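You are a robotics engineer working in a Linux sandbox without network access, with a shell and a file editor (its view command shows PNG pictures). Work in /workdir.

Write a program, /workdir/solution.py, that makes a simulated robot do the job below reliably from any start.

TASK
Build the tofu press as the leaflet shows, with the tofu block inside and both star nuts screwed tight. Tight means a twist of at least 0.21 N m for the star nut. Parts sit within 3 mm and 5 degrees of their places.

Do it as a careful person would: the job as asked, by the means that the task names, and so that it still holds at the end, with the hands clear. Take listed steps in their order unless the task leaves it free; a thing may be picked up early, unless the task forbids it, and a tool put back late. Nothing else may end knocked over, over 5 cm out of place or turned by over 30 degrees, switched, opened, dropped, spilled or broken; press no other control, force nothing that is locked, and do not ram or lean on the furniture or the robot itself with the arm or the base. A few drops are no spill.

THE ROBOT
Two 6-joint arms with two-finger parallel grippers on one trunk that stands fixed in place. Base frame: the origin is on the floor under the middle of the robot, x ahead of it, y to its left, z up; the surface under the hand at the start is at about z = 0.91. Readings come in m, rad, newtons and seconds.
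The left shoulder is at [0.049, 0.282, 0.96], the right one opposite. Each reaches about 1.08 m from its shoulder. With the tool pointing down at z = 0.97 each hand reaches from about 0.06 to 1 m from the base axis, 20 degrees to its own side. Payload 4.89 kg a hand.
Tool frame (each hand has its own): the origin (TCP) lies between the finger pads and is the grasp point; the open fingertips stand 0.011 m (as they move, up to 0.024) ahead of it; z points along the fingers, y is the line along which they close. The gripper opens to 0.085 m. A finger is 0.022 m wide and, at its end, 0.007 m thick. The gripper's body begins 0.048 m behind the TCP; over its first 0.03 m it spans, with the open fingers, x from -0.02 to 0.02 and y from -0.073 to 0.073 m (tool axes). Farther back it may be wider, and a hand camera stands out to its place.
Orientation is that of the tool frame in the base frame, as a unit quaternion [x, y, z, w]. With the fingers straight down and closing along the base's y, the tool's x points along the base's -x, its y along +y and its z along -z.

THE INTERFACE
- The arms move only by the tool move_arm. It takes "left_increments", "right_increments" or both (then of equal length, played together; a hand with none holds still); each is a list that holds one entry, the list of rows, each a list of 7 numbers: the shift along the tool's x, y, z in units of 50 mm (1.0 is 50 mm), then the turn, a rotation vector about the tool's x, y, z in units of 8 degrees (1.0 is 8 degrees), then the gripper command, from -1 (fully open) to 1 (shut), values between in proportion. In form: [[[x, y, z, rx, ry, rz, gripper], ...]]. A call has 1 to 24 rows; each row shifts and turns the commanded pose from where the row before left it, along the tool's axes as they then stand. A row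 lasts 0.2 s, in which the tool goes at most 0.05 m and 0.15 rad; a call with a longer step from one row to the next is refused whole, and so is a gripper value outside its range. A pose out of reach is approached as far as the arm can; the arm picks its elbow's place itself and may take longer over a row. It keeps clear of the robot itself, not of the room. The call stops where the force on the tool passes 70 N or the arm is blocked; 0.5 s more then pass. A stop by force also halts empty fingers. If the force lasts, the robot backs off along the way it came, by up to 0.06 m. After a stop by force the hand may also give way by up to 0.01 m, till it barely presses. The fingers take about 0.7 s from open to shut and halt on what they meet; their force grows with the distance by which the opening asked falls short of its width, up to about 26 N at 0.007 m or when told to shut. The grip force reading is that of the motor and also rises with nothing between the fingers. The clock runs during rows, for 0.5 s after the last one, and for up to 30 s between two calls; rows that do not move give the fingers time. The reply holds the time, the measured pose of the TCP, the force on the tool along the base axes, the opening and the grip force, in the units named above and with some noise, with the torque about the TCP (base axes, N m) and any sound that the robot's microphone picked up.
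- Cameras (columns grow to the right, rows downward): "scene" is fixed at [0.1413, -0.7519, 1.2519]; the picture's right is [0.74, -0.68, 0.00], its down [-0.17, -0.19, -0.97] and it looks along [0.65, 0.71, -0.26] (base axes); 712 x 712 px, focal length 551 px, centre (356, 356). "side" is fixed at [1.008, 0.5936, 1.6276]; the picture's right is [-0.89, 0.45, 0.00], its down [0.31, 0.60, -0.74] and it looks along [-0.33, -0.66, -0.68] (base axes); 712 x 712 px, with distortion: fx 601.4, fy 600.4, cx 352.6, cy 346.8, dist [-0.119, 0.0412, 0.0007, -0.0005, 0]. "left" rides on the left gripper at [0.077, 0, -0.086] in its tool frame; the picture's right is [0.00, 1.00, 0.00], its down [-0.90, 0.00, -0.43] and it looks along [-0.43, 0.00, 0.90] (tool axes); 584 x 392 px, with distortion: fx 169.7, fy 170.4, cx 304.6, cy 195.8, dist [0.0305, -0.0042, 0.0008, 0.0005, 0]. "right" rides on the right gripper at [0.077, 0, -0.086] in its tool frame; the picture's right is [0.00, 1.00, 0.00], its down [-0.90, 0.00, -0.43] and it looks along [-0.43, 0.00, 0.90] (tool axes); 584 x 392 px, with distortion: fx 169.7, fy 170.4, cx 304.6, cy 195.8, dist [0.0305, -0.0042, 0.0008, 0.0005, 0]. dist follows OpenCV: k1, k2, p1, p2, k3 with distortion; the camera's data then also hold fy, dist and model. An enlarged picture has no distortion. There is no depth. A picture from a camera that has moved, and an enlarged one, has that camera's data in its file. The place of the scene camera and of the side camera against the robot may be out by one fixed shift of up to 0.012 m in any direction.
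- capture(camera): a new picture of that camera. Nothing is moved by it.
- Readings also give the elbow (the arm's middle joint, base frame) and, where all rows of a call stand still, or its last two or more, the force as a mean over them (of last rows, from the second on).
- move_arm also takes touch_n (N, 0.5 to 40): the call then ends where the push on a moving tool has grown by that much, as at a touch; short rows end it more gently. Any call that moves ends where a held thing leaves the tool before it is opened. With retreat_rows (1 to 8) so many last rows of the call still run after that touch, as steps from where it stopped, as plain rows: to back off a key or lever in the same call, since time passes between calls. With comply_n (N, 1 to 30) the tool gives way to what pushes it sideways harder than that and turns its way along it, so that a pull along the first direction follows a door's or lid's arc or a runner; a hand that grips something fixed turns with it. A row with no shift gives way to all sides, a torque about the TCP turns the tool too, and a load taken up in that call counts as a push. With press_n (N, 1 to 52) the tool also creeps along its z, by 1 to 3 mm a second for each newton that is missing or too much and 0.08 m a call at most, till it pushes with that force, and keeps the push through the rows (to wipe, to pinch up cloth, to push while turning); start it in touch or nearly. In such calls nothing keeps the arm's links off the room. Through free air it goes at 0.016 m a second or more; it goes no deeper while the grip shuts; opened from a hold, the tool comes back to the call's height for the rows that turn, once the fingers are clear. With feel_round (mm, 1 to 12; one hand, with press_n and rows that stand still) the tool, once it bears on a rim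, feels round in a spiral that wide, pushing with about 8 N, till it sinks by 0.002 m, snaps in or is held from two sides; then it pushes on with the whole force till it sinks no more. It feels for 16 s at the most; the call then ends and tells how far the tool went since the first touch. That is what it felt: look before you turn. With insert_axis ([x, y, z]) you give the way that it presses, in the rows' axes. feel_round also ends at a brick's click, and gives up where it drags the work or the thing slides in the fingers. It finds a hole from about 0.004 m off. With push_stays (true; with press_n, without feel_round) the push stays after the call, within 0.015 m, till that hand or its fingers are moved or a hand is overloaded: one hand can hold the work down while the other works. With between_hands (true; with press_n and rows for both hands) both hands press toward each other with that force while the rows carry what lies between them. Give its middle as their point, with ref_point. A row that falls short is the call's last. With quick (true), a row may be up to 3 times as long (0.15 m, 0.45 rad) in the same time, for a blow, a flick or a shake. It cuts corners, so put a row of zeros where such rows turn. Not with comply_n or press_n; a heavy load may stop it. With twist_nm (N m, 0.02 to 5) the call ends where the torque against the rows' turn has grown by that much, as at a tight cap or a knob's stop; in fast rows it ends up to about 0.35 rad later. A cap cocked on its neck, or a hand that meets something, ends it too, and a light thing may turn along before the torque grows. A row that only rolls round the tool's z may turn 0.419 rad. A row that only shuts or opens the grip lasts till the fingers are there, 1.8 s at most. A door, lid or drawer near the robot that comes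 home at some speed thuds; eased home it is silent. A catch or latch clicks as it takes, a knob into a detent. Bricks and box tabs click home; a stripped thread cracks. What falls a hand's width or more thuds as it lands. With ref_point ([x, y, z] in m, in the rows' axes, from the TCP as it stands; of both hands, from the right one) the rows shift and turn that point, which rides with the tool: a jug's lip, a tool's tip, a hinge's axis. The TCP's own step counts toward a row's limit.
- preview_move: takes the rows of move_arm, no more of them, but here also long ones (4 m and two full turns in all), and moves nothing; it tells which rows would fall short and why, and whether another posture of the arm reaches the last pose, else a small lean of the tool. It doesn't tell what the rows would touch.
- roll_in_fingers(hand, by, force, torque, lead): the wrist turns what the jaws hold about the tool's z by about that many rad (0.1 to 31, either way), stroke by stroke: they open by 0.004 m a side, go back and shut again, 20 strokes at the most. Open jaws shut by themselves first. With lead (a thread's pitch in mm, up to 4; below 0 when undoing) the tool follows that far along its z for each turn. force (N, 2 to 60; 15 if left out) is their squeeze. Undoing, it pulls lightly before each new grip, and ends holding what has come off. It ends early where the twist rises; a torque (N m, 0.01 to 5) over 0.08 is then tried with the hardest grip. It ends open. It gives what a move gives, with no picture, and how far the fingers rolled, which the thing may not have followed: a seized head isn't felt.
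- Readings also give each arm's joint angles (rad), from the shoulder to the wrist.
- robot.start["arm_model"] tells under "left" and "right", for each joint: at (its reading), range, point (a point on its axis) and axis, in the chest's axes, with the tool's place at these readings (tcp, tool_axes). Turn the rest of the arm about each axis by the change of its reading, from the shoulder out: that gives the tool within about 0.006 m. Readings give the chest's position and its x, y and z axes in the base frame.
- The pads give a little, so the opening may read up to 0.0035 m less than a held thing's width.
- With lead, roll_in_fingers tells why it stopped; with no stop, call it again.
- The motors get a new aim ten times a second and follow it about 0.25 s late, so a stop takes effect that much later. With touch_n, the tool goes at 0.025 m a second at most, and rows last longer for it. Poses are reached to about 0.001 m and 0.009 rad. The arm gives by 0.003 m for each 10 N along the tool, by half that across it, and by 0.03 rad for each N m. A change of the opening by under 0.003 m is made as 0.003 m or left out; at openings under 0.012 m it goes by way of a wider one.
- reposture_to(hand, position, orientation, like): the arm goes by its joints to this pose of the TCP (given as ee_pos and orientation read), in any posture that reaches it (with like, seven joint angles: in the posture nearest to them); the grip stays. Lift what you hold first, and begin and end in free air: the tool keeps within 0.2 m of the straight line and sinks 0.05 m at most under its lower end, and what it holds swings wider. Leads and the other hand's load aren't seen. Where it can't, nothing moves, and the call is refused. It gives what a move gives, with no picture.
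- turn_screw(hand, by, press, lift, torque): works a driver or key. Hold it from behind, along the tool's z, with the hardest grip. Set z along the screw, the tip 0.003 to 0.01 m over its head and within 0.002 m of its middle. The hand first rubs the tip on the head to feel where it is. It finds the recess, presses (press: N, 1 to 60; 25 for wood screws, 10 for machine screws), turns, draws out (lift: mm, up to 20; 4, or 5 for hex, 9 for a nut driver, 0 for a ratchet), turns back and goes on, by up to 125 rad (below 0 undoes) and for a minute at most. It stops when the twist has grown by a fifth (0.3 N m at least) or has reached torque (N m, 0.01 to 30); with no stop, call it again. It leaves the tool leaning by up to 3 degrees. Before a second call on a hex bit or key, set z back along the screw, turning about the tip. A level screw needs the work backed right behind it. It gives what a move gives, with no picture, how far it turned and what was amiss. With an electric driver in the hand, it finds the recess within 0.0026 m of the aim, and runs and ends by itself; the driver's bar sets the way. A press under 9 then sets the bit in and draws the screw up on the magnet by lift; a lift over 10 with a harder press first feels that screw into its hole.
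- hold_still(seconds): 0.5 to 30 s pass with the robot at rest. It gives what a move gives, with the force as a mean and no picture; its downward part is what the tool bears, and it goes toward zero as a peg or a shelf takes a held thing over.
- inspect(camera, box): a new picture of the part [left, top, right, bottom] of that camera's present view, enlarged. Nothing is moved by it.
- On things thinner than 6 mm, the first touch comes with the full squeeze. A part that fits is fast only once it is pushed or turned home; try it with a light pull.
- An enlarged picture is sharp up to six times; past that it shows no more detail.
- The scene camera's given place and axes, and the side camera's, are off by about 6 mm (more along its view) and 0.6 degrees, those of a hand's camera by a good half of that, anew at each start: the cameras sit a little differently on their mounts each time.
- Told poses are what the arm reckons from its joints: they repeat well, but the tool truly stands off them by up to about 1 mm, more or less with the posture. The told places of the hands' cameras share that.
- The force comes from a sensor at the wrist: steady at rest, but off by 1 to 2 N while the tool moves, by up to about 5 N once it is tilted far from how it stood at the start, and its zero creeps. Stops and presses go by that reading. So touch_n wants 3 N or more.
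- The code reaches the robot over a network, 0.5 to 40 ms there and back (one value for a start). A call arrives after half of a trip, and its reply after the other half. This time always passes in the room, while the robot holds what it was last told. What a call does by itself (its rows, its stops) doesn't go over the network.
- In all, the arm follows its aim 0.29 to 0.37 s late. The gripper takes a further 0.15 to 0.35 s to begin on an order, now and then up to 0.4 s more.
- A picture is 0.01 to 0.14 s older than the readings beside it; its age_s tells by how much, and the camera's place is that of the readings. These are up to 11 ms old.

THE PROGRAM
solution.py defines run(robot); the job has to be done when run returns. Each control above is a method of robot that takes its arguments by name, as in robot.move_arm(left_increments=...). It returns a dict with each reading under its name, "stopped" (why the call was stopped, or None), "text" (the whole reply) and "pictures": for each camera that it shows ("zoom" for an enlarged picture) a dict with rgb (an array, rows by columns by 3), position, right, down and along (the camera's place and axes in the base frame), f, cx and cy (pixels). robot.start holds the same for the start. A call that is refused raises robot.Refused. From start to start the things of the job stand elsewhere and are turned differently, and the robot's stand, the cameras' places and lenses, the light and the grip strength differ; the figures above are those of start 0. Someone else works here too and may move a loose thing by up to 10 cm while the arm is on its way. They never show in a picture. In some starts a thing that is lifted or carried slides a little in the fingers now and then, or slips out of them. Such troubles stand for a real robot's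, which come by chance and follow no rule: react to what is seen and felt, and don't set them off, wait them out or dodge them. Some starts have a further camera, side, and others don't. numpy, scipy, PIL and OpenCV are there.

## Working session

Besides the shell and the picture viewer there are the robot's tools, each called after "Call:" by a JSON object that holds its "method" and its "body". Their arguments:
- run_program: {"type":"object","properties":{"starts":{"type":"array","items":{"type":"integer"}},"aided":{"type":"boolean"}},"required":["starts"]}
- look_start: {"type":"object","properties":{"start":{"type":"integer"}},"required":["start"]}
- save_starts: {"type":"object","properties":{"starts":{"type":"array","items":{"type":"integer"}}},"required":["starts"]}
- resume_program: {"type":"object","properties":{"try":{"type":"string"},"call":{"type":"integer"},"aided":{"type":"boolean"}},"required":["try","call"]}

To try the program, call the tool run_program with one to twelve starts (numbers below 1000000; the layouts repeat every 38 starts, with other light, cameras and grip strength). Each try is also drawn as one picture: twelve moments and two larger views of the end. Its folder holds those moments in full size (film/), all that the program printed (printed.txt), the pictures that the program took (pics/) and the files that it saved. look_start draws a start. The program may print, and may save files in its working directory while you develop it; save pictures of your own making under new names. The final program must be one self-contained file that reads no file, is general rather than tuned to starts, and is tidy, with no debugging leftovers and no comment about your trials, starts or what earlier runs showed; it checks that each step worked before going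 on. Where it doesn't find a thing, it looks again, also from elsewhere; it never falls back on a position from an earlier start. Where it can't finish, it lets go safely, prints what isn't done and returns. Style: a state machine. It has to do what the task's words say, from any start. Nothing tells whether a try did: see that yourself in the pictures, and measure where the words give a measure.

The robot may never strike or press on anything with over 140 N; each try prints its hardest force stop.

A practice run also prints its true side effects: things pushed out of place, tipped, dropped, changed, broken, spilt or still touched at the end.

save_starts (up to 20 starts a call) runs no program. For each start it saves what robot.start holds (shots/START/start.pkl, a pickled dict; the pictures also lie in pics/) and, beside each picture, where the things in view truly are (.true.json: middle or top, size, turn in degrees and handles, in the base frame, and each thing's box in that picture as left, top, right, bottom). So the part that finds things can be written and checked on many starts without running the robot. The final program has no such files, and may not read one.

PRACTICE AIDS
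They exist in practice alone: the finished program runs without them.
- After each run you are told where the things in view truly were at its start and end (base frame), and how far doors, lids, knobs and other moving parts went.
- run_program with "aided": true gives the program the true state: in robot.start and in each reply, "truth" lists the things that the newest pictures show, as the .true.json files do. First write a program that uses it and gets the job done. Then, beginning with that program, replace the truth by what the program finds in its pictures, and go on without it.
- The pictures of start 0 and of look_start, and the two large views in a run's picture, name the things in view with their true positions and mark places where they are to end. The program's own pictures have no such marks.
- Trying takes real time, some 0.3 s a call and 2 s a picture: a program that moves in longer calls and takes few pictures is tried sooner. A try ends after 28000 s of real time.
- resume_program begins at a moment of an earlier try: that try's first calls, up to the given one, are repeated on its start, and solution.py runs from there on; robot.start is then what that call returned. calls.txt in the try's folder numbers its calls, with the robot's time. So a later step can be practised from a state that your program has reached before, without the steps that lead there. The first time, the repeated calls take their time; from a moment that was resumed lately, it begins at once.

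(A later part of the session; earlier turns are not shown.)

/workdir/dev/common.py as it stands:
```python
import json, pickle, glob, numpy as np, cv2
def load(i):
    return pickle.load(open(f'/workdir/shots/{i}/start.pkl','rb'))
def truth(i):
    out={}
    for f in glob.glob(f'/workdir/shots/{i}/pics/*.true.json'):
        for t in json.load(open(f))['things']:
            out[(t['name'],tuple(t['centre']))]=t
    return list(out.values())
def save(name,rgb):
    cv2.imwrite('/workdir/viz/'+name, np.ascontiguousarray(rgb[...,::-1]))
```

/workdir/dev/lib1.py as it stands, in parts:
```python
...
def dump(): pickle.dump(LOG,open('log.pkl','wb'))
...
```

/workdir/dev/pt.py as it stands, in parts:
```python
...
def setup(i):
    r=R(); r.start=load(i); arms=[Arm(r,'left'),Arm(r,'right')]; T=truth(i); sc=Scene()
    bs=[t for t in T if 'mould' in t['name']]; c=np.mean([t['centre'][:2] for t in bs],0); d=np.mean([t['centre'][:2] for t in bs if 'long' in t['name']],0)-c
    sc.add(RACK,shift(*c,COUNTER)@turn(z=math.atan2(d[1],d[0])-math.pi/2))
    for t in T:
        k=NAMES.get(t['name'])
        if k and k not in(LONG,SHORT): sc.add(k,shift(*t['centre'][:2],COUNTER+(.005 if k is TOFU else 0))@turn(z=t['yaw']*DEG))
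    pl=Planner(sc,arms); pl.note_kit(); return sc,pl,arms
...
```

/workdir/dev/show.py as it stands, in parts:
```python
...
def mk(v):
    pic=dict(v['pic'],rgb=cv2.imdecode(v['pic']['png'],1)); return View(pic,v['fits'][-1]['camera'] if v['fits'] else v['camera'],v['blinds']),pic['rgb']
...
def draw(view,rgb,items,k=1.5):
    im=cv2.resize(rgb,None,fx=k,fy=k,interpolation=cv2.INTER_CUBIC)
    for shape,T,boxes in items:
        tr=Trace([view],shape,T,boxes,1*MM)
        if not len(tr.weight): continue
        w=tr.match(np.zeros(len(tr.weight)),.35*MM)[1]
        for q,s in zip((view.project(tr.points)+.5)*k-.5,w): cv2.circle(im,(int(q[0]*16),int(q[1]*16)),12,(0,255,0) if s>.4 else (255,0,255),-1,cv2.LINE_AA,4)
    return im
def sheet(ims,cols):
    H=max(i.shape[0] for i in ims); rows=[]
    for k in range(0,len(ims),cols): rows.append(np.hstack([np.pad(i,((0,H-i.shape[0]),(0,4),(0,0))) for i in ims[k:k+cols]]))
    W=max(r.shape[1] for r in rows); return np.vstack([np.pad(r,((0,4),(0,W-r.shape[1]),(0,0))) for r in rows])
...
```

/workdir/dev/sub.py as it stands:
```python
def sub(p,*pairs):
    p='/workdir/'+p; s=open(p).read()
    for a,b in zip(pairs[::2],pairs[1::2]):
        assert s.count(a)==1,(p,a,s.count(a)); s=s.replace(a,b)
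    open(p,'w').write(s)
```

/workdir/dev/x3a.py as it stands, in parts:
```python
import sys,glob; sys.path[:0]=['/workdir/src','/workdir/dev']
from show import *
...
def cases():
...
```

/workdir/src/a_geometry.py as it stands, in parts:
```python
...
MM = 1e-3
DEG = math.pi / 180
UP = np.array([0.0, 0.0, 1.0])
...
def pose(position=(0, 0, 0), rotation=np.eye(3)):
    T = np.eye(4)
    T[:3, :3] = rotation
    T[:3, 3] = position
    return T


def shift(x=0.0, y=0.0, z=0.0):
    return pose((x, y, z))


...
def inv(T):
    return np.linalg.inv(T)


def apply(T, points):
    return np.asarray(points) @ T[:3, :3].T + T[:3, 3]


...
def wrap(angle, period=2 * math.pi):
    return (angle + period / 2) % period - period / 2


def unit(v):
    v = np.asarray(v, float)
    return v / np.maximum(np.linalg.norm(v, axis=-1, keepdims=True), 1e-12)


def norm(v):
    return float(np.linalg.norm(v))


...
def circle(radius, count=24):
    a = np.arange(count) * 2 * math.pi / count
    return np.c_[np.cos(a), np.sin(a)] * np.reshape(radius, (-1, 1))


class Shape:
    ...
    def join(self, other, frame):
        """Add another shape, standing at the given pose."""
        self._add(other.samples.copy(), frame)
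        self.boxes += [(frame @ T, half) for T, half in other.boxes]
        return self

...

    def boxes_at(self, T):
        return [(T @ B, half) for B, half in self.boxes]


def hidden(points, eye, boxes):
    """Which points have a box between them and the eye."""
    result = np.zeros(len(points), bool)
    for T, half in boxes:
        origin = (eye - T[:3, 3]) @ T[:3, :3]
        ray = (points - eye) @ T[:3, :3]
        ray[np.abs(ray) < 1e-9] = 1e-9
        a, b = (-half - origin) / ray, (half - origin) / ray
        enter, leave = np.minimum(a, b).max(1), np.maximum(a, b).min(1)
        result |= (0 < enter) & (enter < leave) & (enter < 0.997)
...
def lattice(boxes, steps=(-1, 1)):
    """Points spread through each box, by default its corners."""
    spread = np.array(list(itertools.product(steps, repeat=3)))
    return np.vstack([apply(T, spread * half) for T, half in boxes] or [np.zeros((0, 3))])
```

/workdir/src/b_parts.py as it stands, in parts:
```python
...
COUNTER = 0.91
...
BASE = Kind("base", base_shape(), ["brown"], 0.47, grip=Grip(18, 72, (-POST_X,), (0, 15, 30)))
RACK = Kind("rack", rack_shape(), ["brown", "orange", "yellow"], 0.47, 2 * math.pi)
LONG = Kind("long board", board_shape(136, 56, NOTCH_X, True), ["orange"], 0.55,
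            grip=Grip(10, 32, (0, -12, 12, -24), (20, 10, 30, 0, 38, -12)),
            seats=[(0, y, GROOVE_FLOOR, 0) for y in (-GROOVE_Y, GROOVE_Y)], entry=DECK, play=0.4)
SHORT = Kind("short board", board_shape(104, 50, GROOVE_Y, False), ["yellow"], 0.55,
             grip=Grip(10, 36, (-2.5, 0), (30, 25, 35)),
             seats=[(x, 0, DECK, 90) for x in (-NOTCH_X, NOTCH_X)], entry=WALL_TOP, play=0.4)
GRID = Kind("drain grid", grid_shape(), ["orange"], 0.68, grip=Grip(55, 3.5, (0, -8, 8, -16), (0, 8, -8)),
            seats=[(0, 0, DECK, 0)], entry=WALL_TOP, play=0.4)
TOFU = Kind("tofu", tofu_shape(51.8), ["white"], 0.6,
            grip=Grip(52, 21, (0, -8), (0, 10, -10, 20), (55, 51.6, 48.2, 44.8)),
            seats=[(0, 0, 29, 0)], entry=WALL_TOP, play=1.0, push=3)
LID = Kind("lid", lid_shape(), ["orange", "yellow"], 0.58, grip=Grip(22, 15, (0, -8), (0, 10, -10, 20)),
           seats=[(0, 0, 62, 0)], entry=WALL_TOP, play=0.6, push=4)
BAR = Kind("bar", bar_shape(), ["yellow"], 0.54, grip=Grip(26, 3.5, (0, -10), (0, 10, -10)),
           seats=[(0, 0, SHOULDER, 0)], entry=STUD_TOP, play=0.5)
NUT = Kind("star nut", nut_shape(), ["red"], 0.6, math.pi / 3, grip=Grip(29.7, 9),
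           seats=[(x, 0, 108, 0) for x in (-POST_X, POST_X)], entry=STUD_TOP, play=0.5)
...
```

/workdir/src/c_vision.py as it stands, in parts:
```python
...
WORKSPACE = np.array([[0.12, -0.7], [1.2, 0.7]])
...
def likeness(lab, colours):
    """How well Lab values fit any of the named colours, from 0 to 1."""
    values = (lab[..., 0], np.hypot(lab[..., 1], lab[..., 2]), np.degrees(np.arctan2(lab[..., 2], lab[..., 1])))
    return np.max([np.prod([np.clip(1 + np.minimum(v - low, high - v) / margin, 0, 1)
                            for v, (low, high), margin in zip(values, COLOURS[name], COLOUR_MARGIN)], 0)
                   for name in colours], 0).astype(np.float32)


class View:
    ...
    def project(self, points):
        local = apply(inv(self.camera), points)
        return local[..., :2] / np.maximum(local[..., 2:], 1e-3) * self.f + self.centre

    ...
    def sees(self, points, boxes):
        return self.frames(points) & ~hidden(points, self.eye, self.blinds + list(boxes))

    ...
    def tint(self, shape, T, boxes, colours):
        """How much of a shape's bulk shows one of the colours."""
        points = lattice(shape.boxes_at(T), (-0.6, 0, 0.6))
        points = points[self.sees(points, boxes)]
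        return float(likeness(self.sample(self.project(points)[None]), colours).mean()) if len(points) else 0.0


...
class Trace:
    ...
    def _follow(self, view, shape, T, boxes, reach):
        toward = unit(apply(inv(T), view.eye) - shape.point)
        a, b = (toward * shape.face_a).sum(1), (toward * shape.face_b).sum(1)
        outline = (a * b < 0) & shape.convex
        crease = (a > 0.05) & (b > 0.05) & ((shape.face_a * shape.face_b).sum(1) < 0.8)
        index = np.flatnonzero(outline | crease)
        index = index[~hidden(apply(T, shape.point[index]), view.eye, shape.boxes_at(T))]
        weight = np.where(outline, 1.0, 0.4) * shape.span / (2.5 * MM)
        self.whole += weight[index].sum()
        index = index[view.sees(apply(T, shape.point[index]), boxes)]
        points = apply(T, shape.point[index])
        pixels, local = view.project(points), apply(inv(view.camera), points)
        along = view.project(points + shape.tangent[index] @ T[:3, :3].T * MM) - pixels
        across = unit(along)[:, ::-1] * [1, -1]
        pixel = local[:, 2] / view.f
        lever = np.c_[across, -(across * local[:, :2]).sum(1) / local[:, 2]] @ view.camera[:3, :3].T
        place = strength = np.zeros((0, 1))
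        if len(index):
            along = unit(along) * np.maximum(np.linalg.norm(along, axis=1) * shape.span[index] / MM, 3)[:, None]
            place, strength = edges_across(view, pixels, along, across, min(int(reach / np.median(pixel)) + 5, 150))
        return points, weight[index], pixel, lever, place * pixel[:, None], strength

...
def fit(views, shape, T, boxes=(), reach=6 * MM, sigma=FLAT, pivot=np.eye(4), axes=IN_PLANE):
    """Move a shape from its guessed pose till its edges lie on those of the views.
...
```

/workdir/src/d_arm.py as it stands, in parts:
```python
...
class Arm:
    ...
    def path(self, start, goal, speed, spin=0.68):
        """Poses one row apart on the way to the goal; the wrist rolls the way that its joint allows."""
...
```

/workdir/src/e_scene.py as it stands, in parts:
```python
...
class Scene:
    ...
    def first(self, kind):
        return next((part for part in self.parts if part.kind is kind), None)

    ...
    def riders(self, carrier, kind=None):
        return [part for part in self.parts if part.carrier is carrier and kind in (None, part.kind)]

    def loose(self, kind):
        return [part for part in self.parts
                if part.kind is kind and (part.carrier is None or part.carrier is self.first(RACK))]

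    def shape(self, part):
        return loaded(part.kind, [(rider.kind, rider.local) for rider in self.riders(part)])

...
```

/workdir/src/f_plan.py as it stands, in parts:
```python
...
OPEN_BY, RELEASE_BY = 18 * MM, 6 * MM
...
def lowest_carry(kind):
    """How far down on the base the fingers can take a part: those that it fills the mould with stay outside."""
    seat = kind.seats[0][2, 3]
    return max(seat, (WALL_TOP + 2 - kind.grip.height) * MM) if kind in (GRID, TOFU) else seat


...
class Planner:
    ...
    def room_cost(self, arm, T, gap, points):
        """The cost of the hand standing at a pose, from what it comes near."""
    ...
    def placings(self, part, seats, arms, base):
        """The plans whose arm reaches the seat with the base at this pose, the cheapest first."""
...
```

View /workdir/viz/m.png

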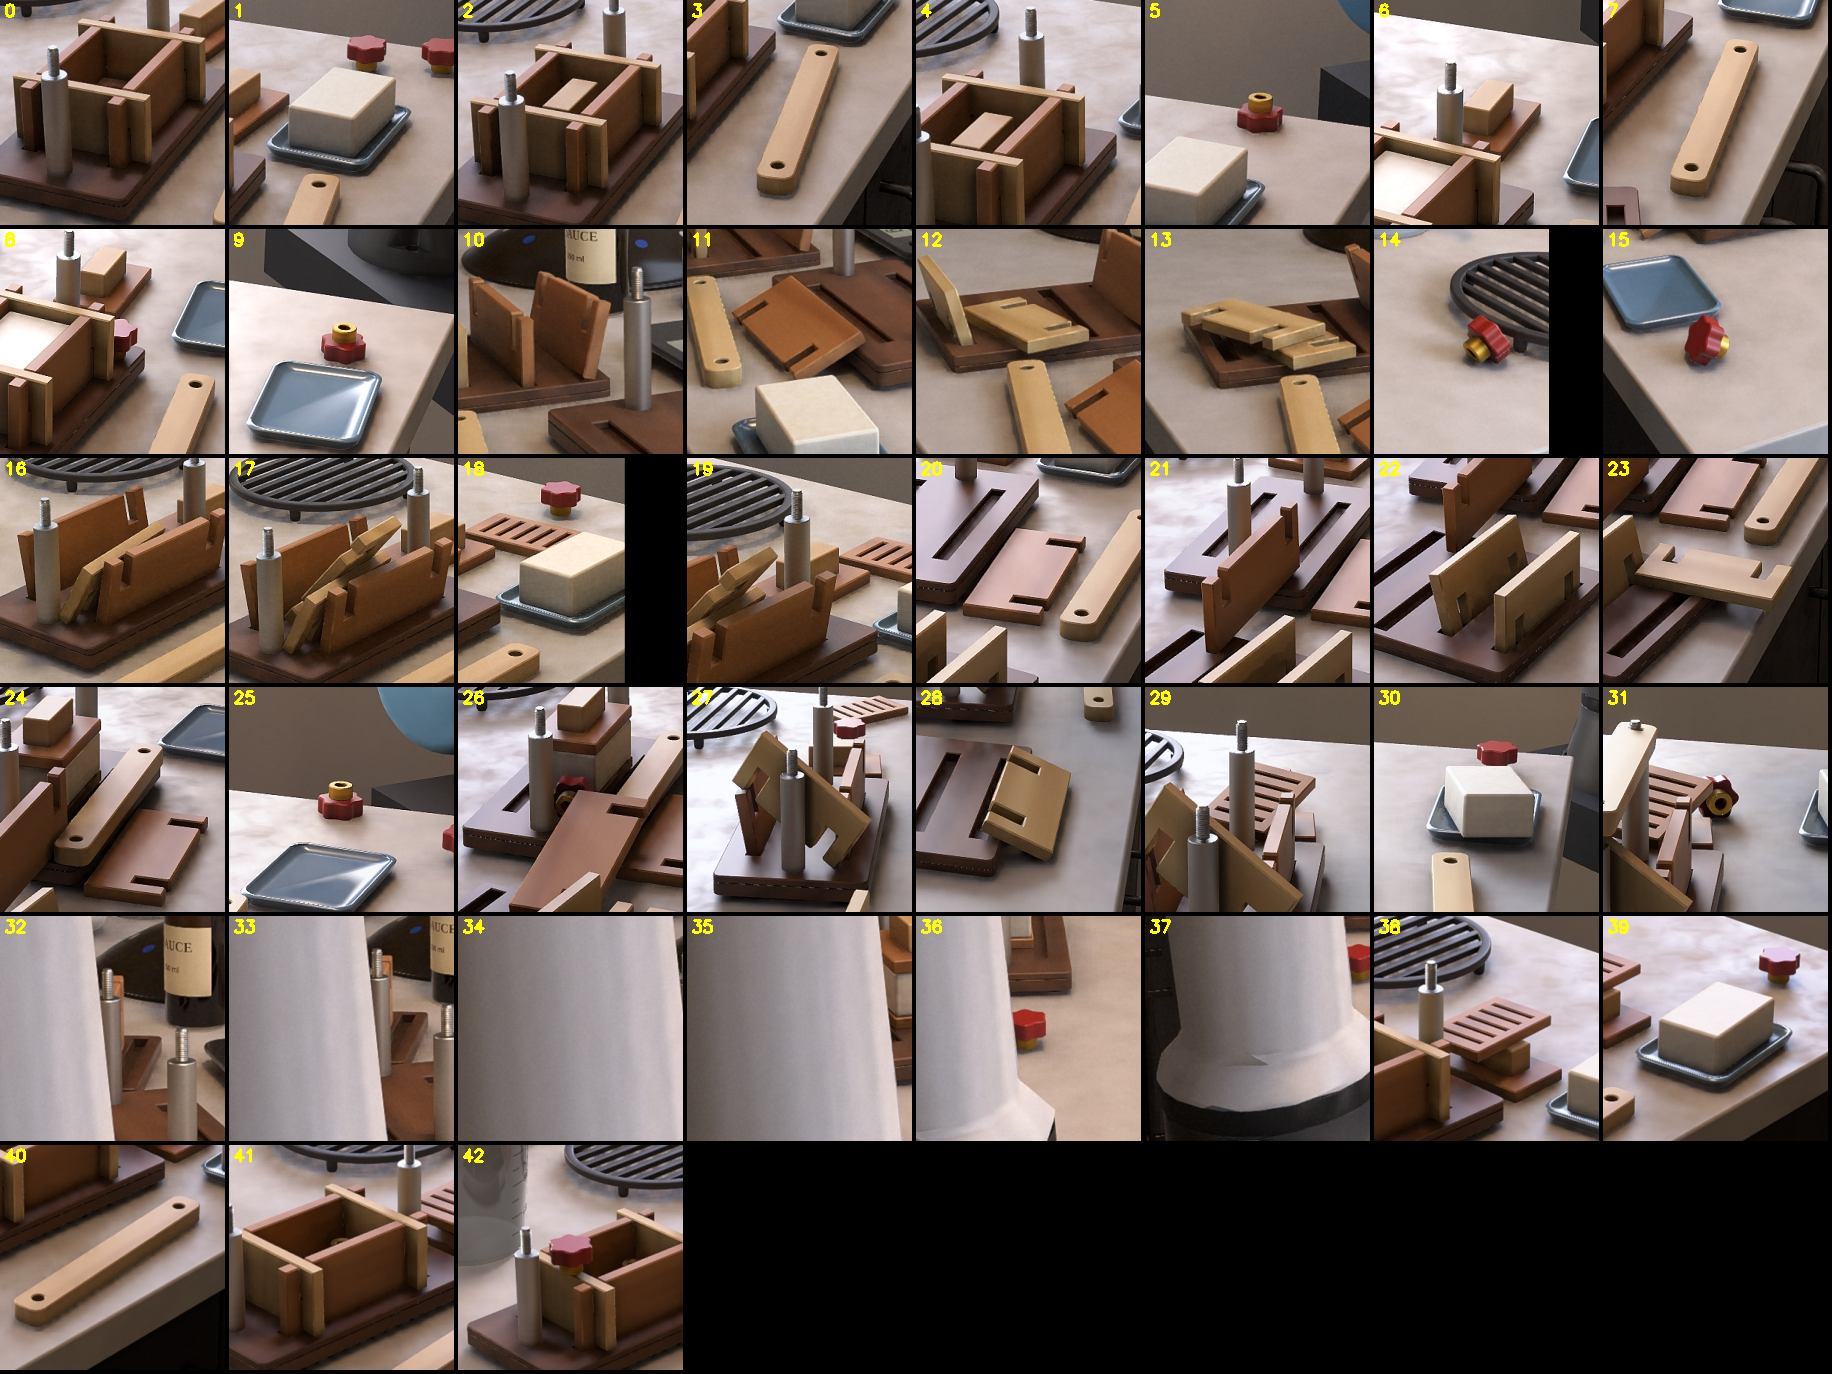

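```bash
cd /workdir; cat > src/c_xsearch.py <<'E'
from c_vision import *  # build:drop


# ---------------------------------------------------------------------------
# Searching for a part that may lie in any attitude
# ---------------------------------------------------------------------------

TUMBLED = np.r_[[6 * MM] * 3, [8 * DEG] * 3]


class Relief:
    """How high the known things stand over each spot of the counter."""

    CELL = 2 * MM

    def __init__(self, boxes):
        self.map = np.full(np.ceil(np.ptp(WORKSPACE, axis=0) / self.CELL).astype(int), COUNTER)
        for T, half in boxes:
            points = apply(T, np.stack(np.meshgrid(*(np.linspace(-h, h, int(2 * h / MM) + 2) for h in half)), -1))
            np.maximum.at(self.map, self.cells(points), points[..., 2])
        self.map = ndimage.minimum_filter(self.map, 2)

    def cells(self, points):
        index = ((points[..., :2] - WORKSPACE[0]) / self.CELL).astype(int).clip(0, np.array(self.map.shape) - 1)
        return index[..., 0], index[..., 1]

    def gap(self, points):
        """How far each set of points could still fall."""
        return (points[..., 2] - self.map[self.cells(points)]).min(-1)


class Clues:
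    """The colour in a view, and for each direction the distance to the next edge that no known thing explains."""

    BINS = 12

    def __init__(self, view, colours, explained):
        self.view, self.colour = view, likeness(view.lab, colours)
        dy, dx = np.gradient(view.lab, axis=(0, 1))
        slope = np.sqrt((dx * dx + dy * dy).sum(2)) * 50 / np.clip(view.lab[..., 0], 25, 50)
        angle = np.arctan2(2 * (dx * dy).sum(2), (dx * dx - dy * dy).sum(2)) / 2
        rows, columns = np.indices(slope.shape, np.float32)
        edges = slope > 2.2
        for side in (-1, 1):
            edges &= slope >= cv2.remap(slope, columns + side * np.cos(angle), rows + side * np.sin(angle), 1)
        layers = []
        for k in range(self.BINS):
            way = k * math.pi / self.BINS
            free = (np.abs(wrap(angle + math.pi / 2 - way, math.pi)) < 16 * DEG) & edges
            free = free.astype(np.uint8)
            for a, b in view.project(explained):
                if abs(wrap(math.atan2(*(b - a)[::-1]) - way, math.pi)) < 35 * DEG:
                    cv2.line(free, np.rint(a).astype(int).tolist(), np.rint(b).astype(int).tolist(), 0, 3)
            layers.append(cv2.distanceTransform(1 - free, cv2.DIST_L2, 3))
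        self.distance = np.array(layers)

    def spots(self, pixels):
        index = np.rint(pixels).astype(int).clip(0, self.view.size - 1)
        return index[..., 1], index[..., 0]

    def rate(self, segments, inside, blur):
        """For each guess: how well the view bears out its edges, and its colour."""
        a, b = np.moveaxis(self.view.project(segments), 2, 0)
        way = np.rint(np.arctan2(*(b - a).T[::-1]).T * self.BINS / math.pi).astype(int) % self.BINS
        edges = np.exp(-0.5 * (self.distance[(way, *self.spots((a + b) / 2))] / blur) ** 2).mean(1)
        return edges, self.colour[self.spots(self.view.project(inside))].mean(1)


def visible_edges(shape, eye):
    """Short segments along the edges that a shape shows to an eye in its own frame, and their weights."""
    index, weight = shape.edges_from(eye)
    half = shape.tangent[index] * shape.span[index, None] / 2
    return np.stack([shape.point[index] - half, shape.point[index] + half], 1), weight


def search(views, kind, known, near):
    """Fits of a part that lies on the counter or on the known things, (shape, pose) each, near a spot.

    Guesses are strewn where the views show the part's colour, dropped onto the known things, and then nudged
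    toward the edges that those do not explain.
    """
    random = np.random.default_rng(0)
    boxes = [box for shape, T in known for box in shape.boxes_at(T)]
    relief, clues = Relief(boxes), []
    for view in views:
        segments = np.vstack([apply(T, visible_edges(shape, apply(inv(T), view.eye))[0]) for shape, T in known])
        clues.append(Clues(view, kind.colours, segments[view.sees(segments.mean(1), boxes)]))
    middle = kind.size[2] / 2 * UP
    ways = unit(random.normal(size=(300, 3)))
    outlines = []
    for way in ways:
        segments, weight = visible_edges(kind.shape, middle + 0.35 * way)
        outlines.append(segments[np.searchsorted(np.cumsum(weight), (np.arange(40) + 0.5) * weight.sum() / 40)])
    outlines = np.array(outlines) - middle
    body = lattice(kind.shape.boxes, (-1, -0.5, 0, 0.5, 1)) - middle
    body = body[random.permutation(len(body))[:120]]
    inside = 0.8 * body[:16]

    def placed(points, R, p):
        return points @ R.transpose(0, 2, 1) + p[:, None]

    def rate(R, p, blur):
        score = 0
        for clue in clues:
            way = (np.einsum("nij,ni->nj", R, clue.view.eye - p) @ ways.T).argmax(1)
            segments = placed(outlines[way].reshape(len(p), -1, 3), R, p).reshape(len(p), -1, 2, 3)
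            edges, colour = clue.rate(segments, placed(inside, R, p), blur)
            score += edges * np.minimum(0.3 + colour, 1) / len(clues)
        gap = relief.gap(placed(body, R, p))
        return score - np.maximum(-gap - 3 * MM, 0) / (60 * MM) - np.maximum(gap - 3 * MM, 0) / (300 * MM)

    spots = np.c_[near[:2] + random.normal(size=(200000, 2)) * 0.09, np.zeros(200000)]
    spots[:, 2] = 6 * MM - relief.gap(spots[:, None])
    odds = np.mean([clue.colour[clue.spots(clue.view.project(spots))] for clue in clues], 0) ** 2 + 1e-3
    guesses = []
    for _ in range(20):
        count = 5000
        p = spots[random.choice(len(spots), count, p=odds / odds.sum())]
        lean = random.normal(size=(count, 3)) * [1, 1, 0] * random.choice([0, 10, 30], (count, 1)) * DEG
        R = (Rotation.from_rotvec(lean) * Rotation.from_euler(
            "xz", np.c_[random.choice([0, 90, 180, 270], count) * DEG, random.uniform(0, 2 * math.pi, count)])).as_matrix()
        p[:, 2] -= relief.gap(placed(body, R, p))
        guesses.append((R, p, rate(R, p, 4.0)))
    R, p, score = (np.concatenate(column) for column in zip(*guesses))
    radius = norm(kind.size) / 2
    for keep, blur in ((2500, 4.0), (1200, 3.0), (600, 2.0), (300, 1.3)):
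        best = np.argsort(-score)[:keep]
        R, p = R[best], p[best]
        score = rate(R, p, blur)
        for _ in range(25):
            step = random.normal(size=(keep, 6)) * (random.random((keep, 6)) < 0.5) * blur * MM
            turned = Rotation.from_rotvec(step[:, 3:] * 2 / radius).as_matrix() @ R
            moved = p + step[:, :3]
            trial = rate(turned, moved, blur)
            better = trial > score
            R[better], p[better], score[better] = turned[better], moved[better], trial[better]
    poses = []
    for k in np.argsort(-score):
        T = pose(p[k], R[k]) @ shift(*-middle)
        if len(poses) < 12 and all(apart(kind, T, other) > 5 * MM for other in poses):
            poses.append(T)
    return [refine(views, kind, T, boxes) for T in poses]


def apart(kind, T, other):
    """How far two poses of a part lie apart, its symmetry aside."""
    corners = lattice(kind.shape.boxes)
    return min(np.abs(apply(T @ spin, corners) - apply(other, corners)).max() for spin in kind.turns)


def refine(views, kind, T, boxes, reach=4 * MM):
    """Fit a part to the views with all its freedoms."""
    for size in (reach, MM):
        pivot = inv(T) @ shift(*apply(T, kind.size[2] / 2 * UP))
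        result = fit(views, kind.shape, T, boxes, size, TUMBLED, pivot)
        T = result.pose
    return result
E
python - <<'E'
import sys; sys.path.insert(0,'/workdir/dev')
from sub import sub
sub('src/c_vision.py','''        toward = unit(apply(inv(T), view.eye) - shape.point)
        a, b = (toward * shape.face_a).sum(1), (toward * shape.face_b).sum(1)
        outline = (a * b < 0) & shape.convex
        crease = (a > 0.05) & (b > 0.05) & ((shape.face_a * shape.face_b).sum(1) < 0.8)
        index = np.flatnonzero(outline | crease)
        index = index[~hidden(apply(T, shape.point[index]), view.eye, shape.boxes_at(T))]
        weight = np.where(outline, 1.0, 0.4) * shape.span / (2.5 * MM)
        self.whole += weight[index].sum()
        index = index[view.sees(apply(T, shape.point[index]), boxes)]
''','''        index, weight = shape.edges_from(apply(inv(T), view.eye))
        self.whole += weight.sum()
        shown = view.sees(apply(T, shape.point[index]), boxes)
        index, weight = index[shown], weight[shown]
''','return points, weight[index], pixel','return points, weight, pixel')
sub('src/a_geometry.py','''    def boxes_at(self, T):
        return [(T @ B, half) for B, half in self.boxes]
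''','''    def boxes_at(self, T):
        return [(T @ B, half) for B, half in self.boxes]

    def edges_from(self, eye):
        """Which points show as edges to an eye in the shape's frame, and how much each one counts."""
        toward = unit(eye - self.point)
        a, b = (toward * self.face_a).sum(1), (toward * self.face_b).sum(1)
        outline = (a * b < 0) & self.convex
        crease = (a > 0.05) & (b > 0.05) & ((self.face_a * self.face_b).sum(1) < 0.8)
        index = np.flatnonzero(outline | crease)
        index = index[~hidden(self.point[index], eye, self.boxes)]
        return index, np.where(outline[index], 1.0, 0.4) * self.span[index] / (2.5 * MM)
''')
E
cat > dev/ts.py <<'E'
"""ts.py [n...] : offline test of the search on dropped parts."""
import sys,time,glob,os; sys.path[:0]=['/workdir/src','/workdir/dev']
from x3a import *
import c_xsearch; from c_xsearch import *
KINDS={k.name:k for k in (BASE,RACK,LONG,SHORT,GRID,TOFU,LID,BAR,NUT)}
want=[int(a) for a in sys.argv[2:]]; mod=sys.argv[1]; tiles=[]; found={}; 
for n,(run,d,V,t) in enumerate(c for c in cases() if c[3]):
    if want and n not in want or mod!='all' and int(run.split('start')[1])%4//2!=int(mod): continue
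    kind=KINDS[d['kind']]; vs=[mk(V[i]) for i in d['views']]; views_=[v for v,_ in vs]
    known=[(KINDS[k].shape,T) for k,T in d['parts']]+found.get(run,[]); boxes=[b for s,T in known for b in s.boxes_at(T)]
    t0=time.time(); R=search(views_,kind,known,d['last'][:3,3]); c=np.array(t['centre'])
    rows=[(r.support,r.firm,r.seen,np.mean([v.tint(kind.shape,r.pose,boxes,kind.colours) for v in views_]),norm(apply(r.pose,kind.size[2]/2*UP)-c)/MM,math.degrees(math.acos(r.pose[2,2].clip(-1,1))),k,r) for k,r in enumerate(R)]
    rows.sort(key=lambda r:-r[0]*min(1,r[2]+.5)); b=rows[0]; ok=lambda r:r[4]<4 and abs(r[5]-t['tilt'])<6
    f=lambda r:f"s{r[0]:.2f} f{r[1]:.2f} v{r[2]:.2f} t{r[3]:.2f} e{r[4]:.0f} {r[5]:.0f}° #{r[6]}"
    other=next((r for r in rows if ok(r)!=ok(b)),None)
    print(n,kind.name[:5],t['tilt'],'OK ' if ok(b) else 'BAD',f(b),'|',f(other) if other else '',f'{time.time()-t0:.0f}s',flush=True)
    good=next((r for r in rows if ok(r)),None)
    if good: found.setdefault(run,[]).append((kind.shape,good[7].pose)); pickle.dump(good[7].pose,open(f'/workdir/viz/pose{n}.pkl','wb'))
    if want:
        for view,rgb in vs:
            im=draw(view,rgb,[(kind.shape,b[7].pose,boxes)],1); cv2.circle(im,view.project(c).astype(int).tolist(),4,(0,255,255),1); tiles.append(im)
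if tiles: save('m.png',sheet(tiles,3))
E
export OMP_NUM_THREADS=1 OPENBLAS_NUM_THREADS=1; (timeout 570 python dev/ts.py 0 > /tmp/a.txt 2>&1 & timeout 570 python dev/ts.py 1 > /tmp/b.txt 2>&1; wait); sort -n /tmp/a.txt /tmp/b.txt
```

```text
0 drain 0 BAD s0.77 f0.76 v0.73 t0.54 e1 178° #0 |  10s
1 tofu 0 BAD s0.79 f0.78 v1.00 t0.99 e2 180° #2 | s0.79 f0.78 v1.00 t0.99 e2 0° #4 10s
2 lid 0 BAD s0.52 f0.52 v0.94 t0.84 e7 95° #5 |  10s
3 bar 0 OK  s0.76 f0.74 v1.00 t1.00 e1 1° #11 | s0.76 f0.74 v1.00 t1.00 e1 179° #6 10s
4 star  60 OK  s0.74 f0.69 v1.00 t0.68 e2 60° #7 | s0.48 f0.44 v1.00 t0.77 e2 25° #8 9s
5 star  180 BAD s0.79 f0.79 v1.00 t0.23 e10 5° #0 |  9s
6 lid 0 OK  s0.81 f0.81 v1.00 t0.92 e1 1° #5 |  10s
7 bar 0 OK  s0.62 f0.62 v1.00 t0.97 e1 2° #10 | s0.62 f0.62 v1.00 t0.97 e1 179° #4 11s
8 star  0 OK  s0.77 f0.75 v0.98 t1.00 e1 2° #0 |  9s
9 star  180 BAD s0.76 f0.74 v1.00 t0.23 e10 6° #4 |  9s
10 long  15 OK  s0.61 f0.61 v0.84 t0.58 e4 16° #8 | s0.61 f0.60 v0.82 t0.58 e4 15° #4 10s
11 long  115 OK  s0.60 f0.58 v1.00 t0.95 e2 115° #2 |  10s
12 short 90 OK  s0.56 f0.53 v0.98 t1.00 e3 85° #7 |  10s
13 short 90 OK  s0.58 f0.54 v1.00 t1.00 e3 87° #4 | s0.58 f0.54 v1.00 t1.00 e3 84° #9 10s
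14 star  60 OK  s0.63 f0.60 v1.00 t0.57 e3 59° #7 | s0.49 f0.46 v1.00 t0.60 e9 118° #11 10s
15 star  60 OK  s0.60 f0.59 v1.00 t0.77 e2 61° #0 |  9s
16 short 28 OK  s0.52 f0.50 v0.91 t0.77 e4 27° #0 | s0.44 f0.40 v1.00 t0.74 e14 28° #10 11s
17 short 90 BAD s0.49 f0.46 v1.00 t0.78 e10 90° #2 | s0.48 f0.45 v0.96 t0.74 e4 90° #1 10s
18 tofu 0 BAD s0.54 f0.49 v0.58 t0.46 e16 10° #6 |  9s
19 lid 0 OK  s0.54 f0.52 v1.00 t0.91 e2 1° #0 | s0.45 f0.44 v1.00 t0.92 e2 8° #6 10s
20 long  90 OK  s0.70 f0.70 v1.00 t1.00 e2 90° #10 |  10s
21 long  4 OK  s0.70 f0.70 v1.00 t0.88 e1 4° #6 | s0.62 f0.61 v1.00 t0.92 e2 176° #2 10s
22 short 14 OK  s0.72 f0.68 v0.80 t0.69 e2 15° #0 | s0.61 f0.58 v0.82 t0.88 e6 1° #9 10s
23 short 90 OK  s0.66 f0.66 v1.00 t1.00 e2 89° #6 |  10s
24 bar 0 BAD s0.62 f0.62 v0.97 t0.93 e3 175° #1 | s0.62 f0.62 v0.97 t0.93 e3 5° #3 11s
25 star  180 BAD s0.72 f0.70 v1.00 t0.21 e10 5° #0 |  9s
26 star  90 OK  s0.72 f0.72 v0.94 t0.44 e2 88° #2 | s0.42 f0.41 v0.85 t0.45 e8 94° #10 9s
27 short 33 OK  s0.74 f0.74 v0.95 t0.96 e1 33° #8 | s0.56 f0.54 v0.98 t0.95 e1 147° #10 11s
28 short 112 OK  s0.75 f0.73 v1.00 t1.00 e2 112° #10 |  11s
29 drain 12 BAD s0.69 f0.69 v1.00 t0.71 e1 169° #2 | s0.69 f0.68 v1.00 t0.71 e1 11° #3 11s
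30 tofu 4 BAD s0.69 f0.66 v1.00 t1.00 e1 176° #3 | s0.69 f0.66 v1.00 t1.00 e1 4° #8 10s
31 star  90 OK  s0.72 f0.72 v1.00 t0.59 e1 91° #0 |  9s
32 long  0 OK  s0.77 f0.77 v1.00 t0.42 e1 0° #3 | s0.65 f0.65 v1.00 t0.53 e1 180° #0 10s
33 long  7 OK  s0.76 f0.76 v0.99 t0.70 e2 6° #4 | s0.64 f0.62 v0.99 t0.77 e2 174° #3 10s
34 short 73 OK  s0.79 f0.76 v0.74 t1.00 e2 74° #3 | s0.48 f0.45 v0.14 t0.33 e261 24° #9 9s
35 bar 0 OK  s0.69 f0.69 v1.00 t1.00 e2 6° #1 | s0.69 f0.69 v1.00 t1.00 e2 174° #6 9s
36 star  0 OK  s0.77 f0.76 v1.00 t1.00 e1 5° #4 |  7s
37 star  180 BAD s0.82 f0.82 v1.00 t0.17 e9 3° #11 |  8s
38 drain 0 BAD s0.65 f0.65 v1.00 t0.67 e2 177° #5 | s0.65 f0.65 v1.00 t0.67 e2 3° #6 11s
39 tofu 0 BAD s0.68 f0.67 v1.00 t0.94 e3 179° #0 | s0.68 f0.67 v1.00 t0.94 e3 2° #8 9s
40 bar 0 OK  s0.70 f0.70 v1.00 t1.00 e2 2° #9 | s0.70 f0.70 v1.00 t1.00 e2 178° #6 10s
41 star  180 OK  s0.68 f0.68 v0.95 t0.00 e2 179° #7 | s0.47 f0.45 v0.93 t0.00 e243 57° #9 9s
42 star  0 OK  s0.69 f0.68 v1.00 t1.00 e2 1° #2 |  9s
```

```bash
cd /workdir; cat > dev/pt2.py <<'E'
from pt import *
out=[]
for i in range(38):
    sc,pl,arms=setup(i); base=sc.first(BASE); row=[]
    for kind in (LONG,LONG,SHORT,SHORT,GRID,TOFU,LID,BAR,NUT,NUT):
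        part=sc.loose(kind)[0]; seats=[s for s in kind.seats if not any(norm(p.local[:3,3]-s[:3,3])<.01 for p in sc.riders(base,kind))]
        seat=max(seats,key=lambda s:(base.pose@s)[0,3]); pts=sc.points(part); s=''
        for arm in arms:
            best=99
            for p in pl.placings(part,[seat],[arm],base.pose):
                if p.cost>=best: break
                low=base.pose@shift(z=lowest_carry(kind)-p.seat[2,3])@p.seat@p.tool
                best=min(best,p.cost+pl.room_cost(arm,low,p.width+RELEASE_BY,pts))
            s+=arm.side[0] if best<10 else arm.side[0].upper() if best<30 else '-'
        row.append(s); part.put(base.pose@seat,base)
    print(i,base.pose[:2,3].round(2),sc.first(RACK).pose[:2,3].round(2),' '.join(row))
E
cd dev; python pt2.py
```

```text
0 [ 0.75 -0.06] [0.9  0.13] lr lr lr lr lr lr lr lr -- lr
1 [0.69 0.05] [0.84 0.23] lr lr lr lr lr lr lr lr l- lr
2 [0.72 0.06] [0.85 0.26] lr lr lr lr lr lr lr lr l- lr
3 [ 0.76 -0.07] [0.9  0.14] lr lr lr lr lr lr lr lr -- lr
4 [0.79 0.04] [0.92 0.26] lr lr l- lr lr lr lr lr -- lr
5 [0.75 0.1 ] [0.91 0.28] lr lr l- lr lr lr lr lr l- lr
6 [0.72 0.04] [0.85 0.27] lr lr lr lr lr lr lr lr l- lr
7 [0.71 0.06] [0.88 0.26] lr lr lr lr lr lr lr lr l- lr
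8 [0.8  0.04] [0.95 0.26] lr lr l- lr lr lr lr lr -- lr
9 [0.62 0.04] [0.74 0.24] lr lr lr lr lr lr lr lr lr lr
10 [0.74 0.01] [0.9  0.21] lr lr lr lr lr lr lr lr l- lr
11 [0.66 0.07] [0.8  0.28] lr lr lr lr lr lr lr lr l- lr
12 [0.72 0.09] [0.85 0.3 ] lr lr l- lr lr lr lr lr l- lr
13 [0.71 0.08] [0.9  0.28] lr lr l- lr lr lr lr lr l- lr
14 [ 0.77 -0.04] [0.93 0.19] lr lr lr -r lr lr lr lr -- -r
15 [ 0.78 -0.1 ] [0.91 0.1 ] -r lr lr lr -r -r lr -r -- -r
16 [ 0.67 -0.01] [0.81 0.21] lr lr lr lr lr lr lr lr lr lr
17 [ 0.72 -0.09] [0.88 0.09] lr lr lr -r lr lr lr lr lr lr
18 [0.77 0.06] [0.92 0.25] lr lr l- lr lr lr lr lr l- lr
19 [0.74 0.14] [0.89 0.33] lr lr l- lr lr lr lr lr l- lr
20 [ 0.76 -0.05] [0.92 0.14] lr lr lr lr lr lr lr lr -- lr
21 [0.81 0.11] [0.91 0.3 ] lr lr l- lr lr lr lr l- l- lr
22 [0.64 0.02] [0.77 0.21] lr lr lr lr lr lr lr lr lr lr
23 [0.67 0.09] [0.79 0.27] lr lr lr lr lr lr lr lr l- lr
24 [0.74 0.04] [0.9  0.17] lr lr lr lr lr lr lr lr l- lr
25 [0.65 0.05] [0.77 0.24] lr lr lr lr lr lr lr lr lr lr
26 [0.74 0.01] [0.9  0.22] lr lr lr lr lr lr lr lr l- lr
27 [0.67 0.02] [0.82 0.22] lr lr lr lr lr lr lr lr lr lr
28 [0.75 0.16] [0.9  0.36] lr lr l- lr lr lr lr lr l- lr
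29 [0.72 0.09] [0.92 0.27] lr lr l- lr lr lr lr lr l- lr
30 [ 0.7  -0.11] [0.88 0.11] lr lr lr -r lr lr lr lr lr lr
31 [ 0.64 -0.05] [0.79 0.16] lr lr lr lr lr lr lr lr lr lr
32 [0.71 0.05] [0.85 0.24] lr lr lr lr lr lr lr lr l- lr
33 [ 0.61 -0.01] [0.74 0.15] lr lr lr lr lr lr lr lr lr lr
34 [ 0.7  -0.09] [0.87 0.09] lr lr lr lr lr lr lr lr lr lr
35 [0.74 0.09] [0.9  0.27] lr lr l- lr lr lr lr lr l- lr
36 [0.77 0.06] [0.9  0.24] lr lr l- lr lr lr lr lr l- lr
37 [ 0.75 -0.08] [0.9  0.16] lr lr lr lr lr lr lr lr -- lr
```

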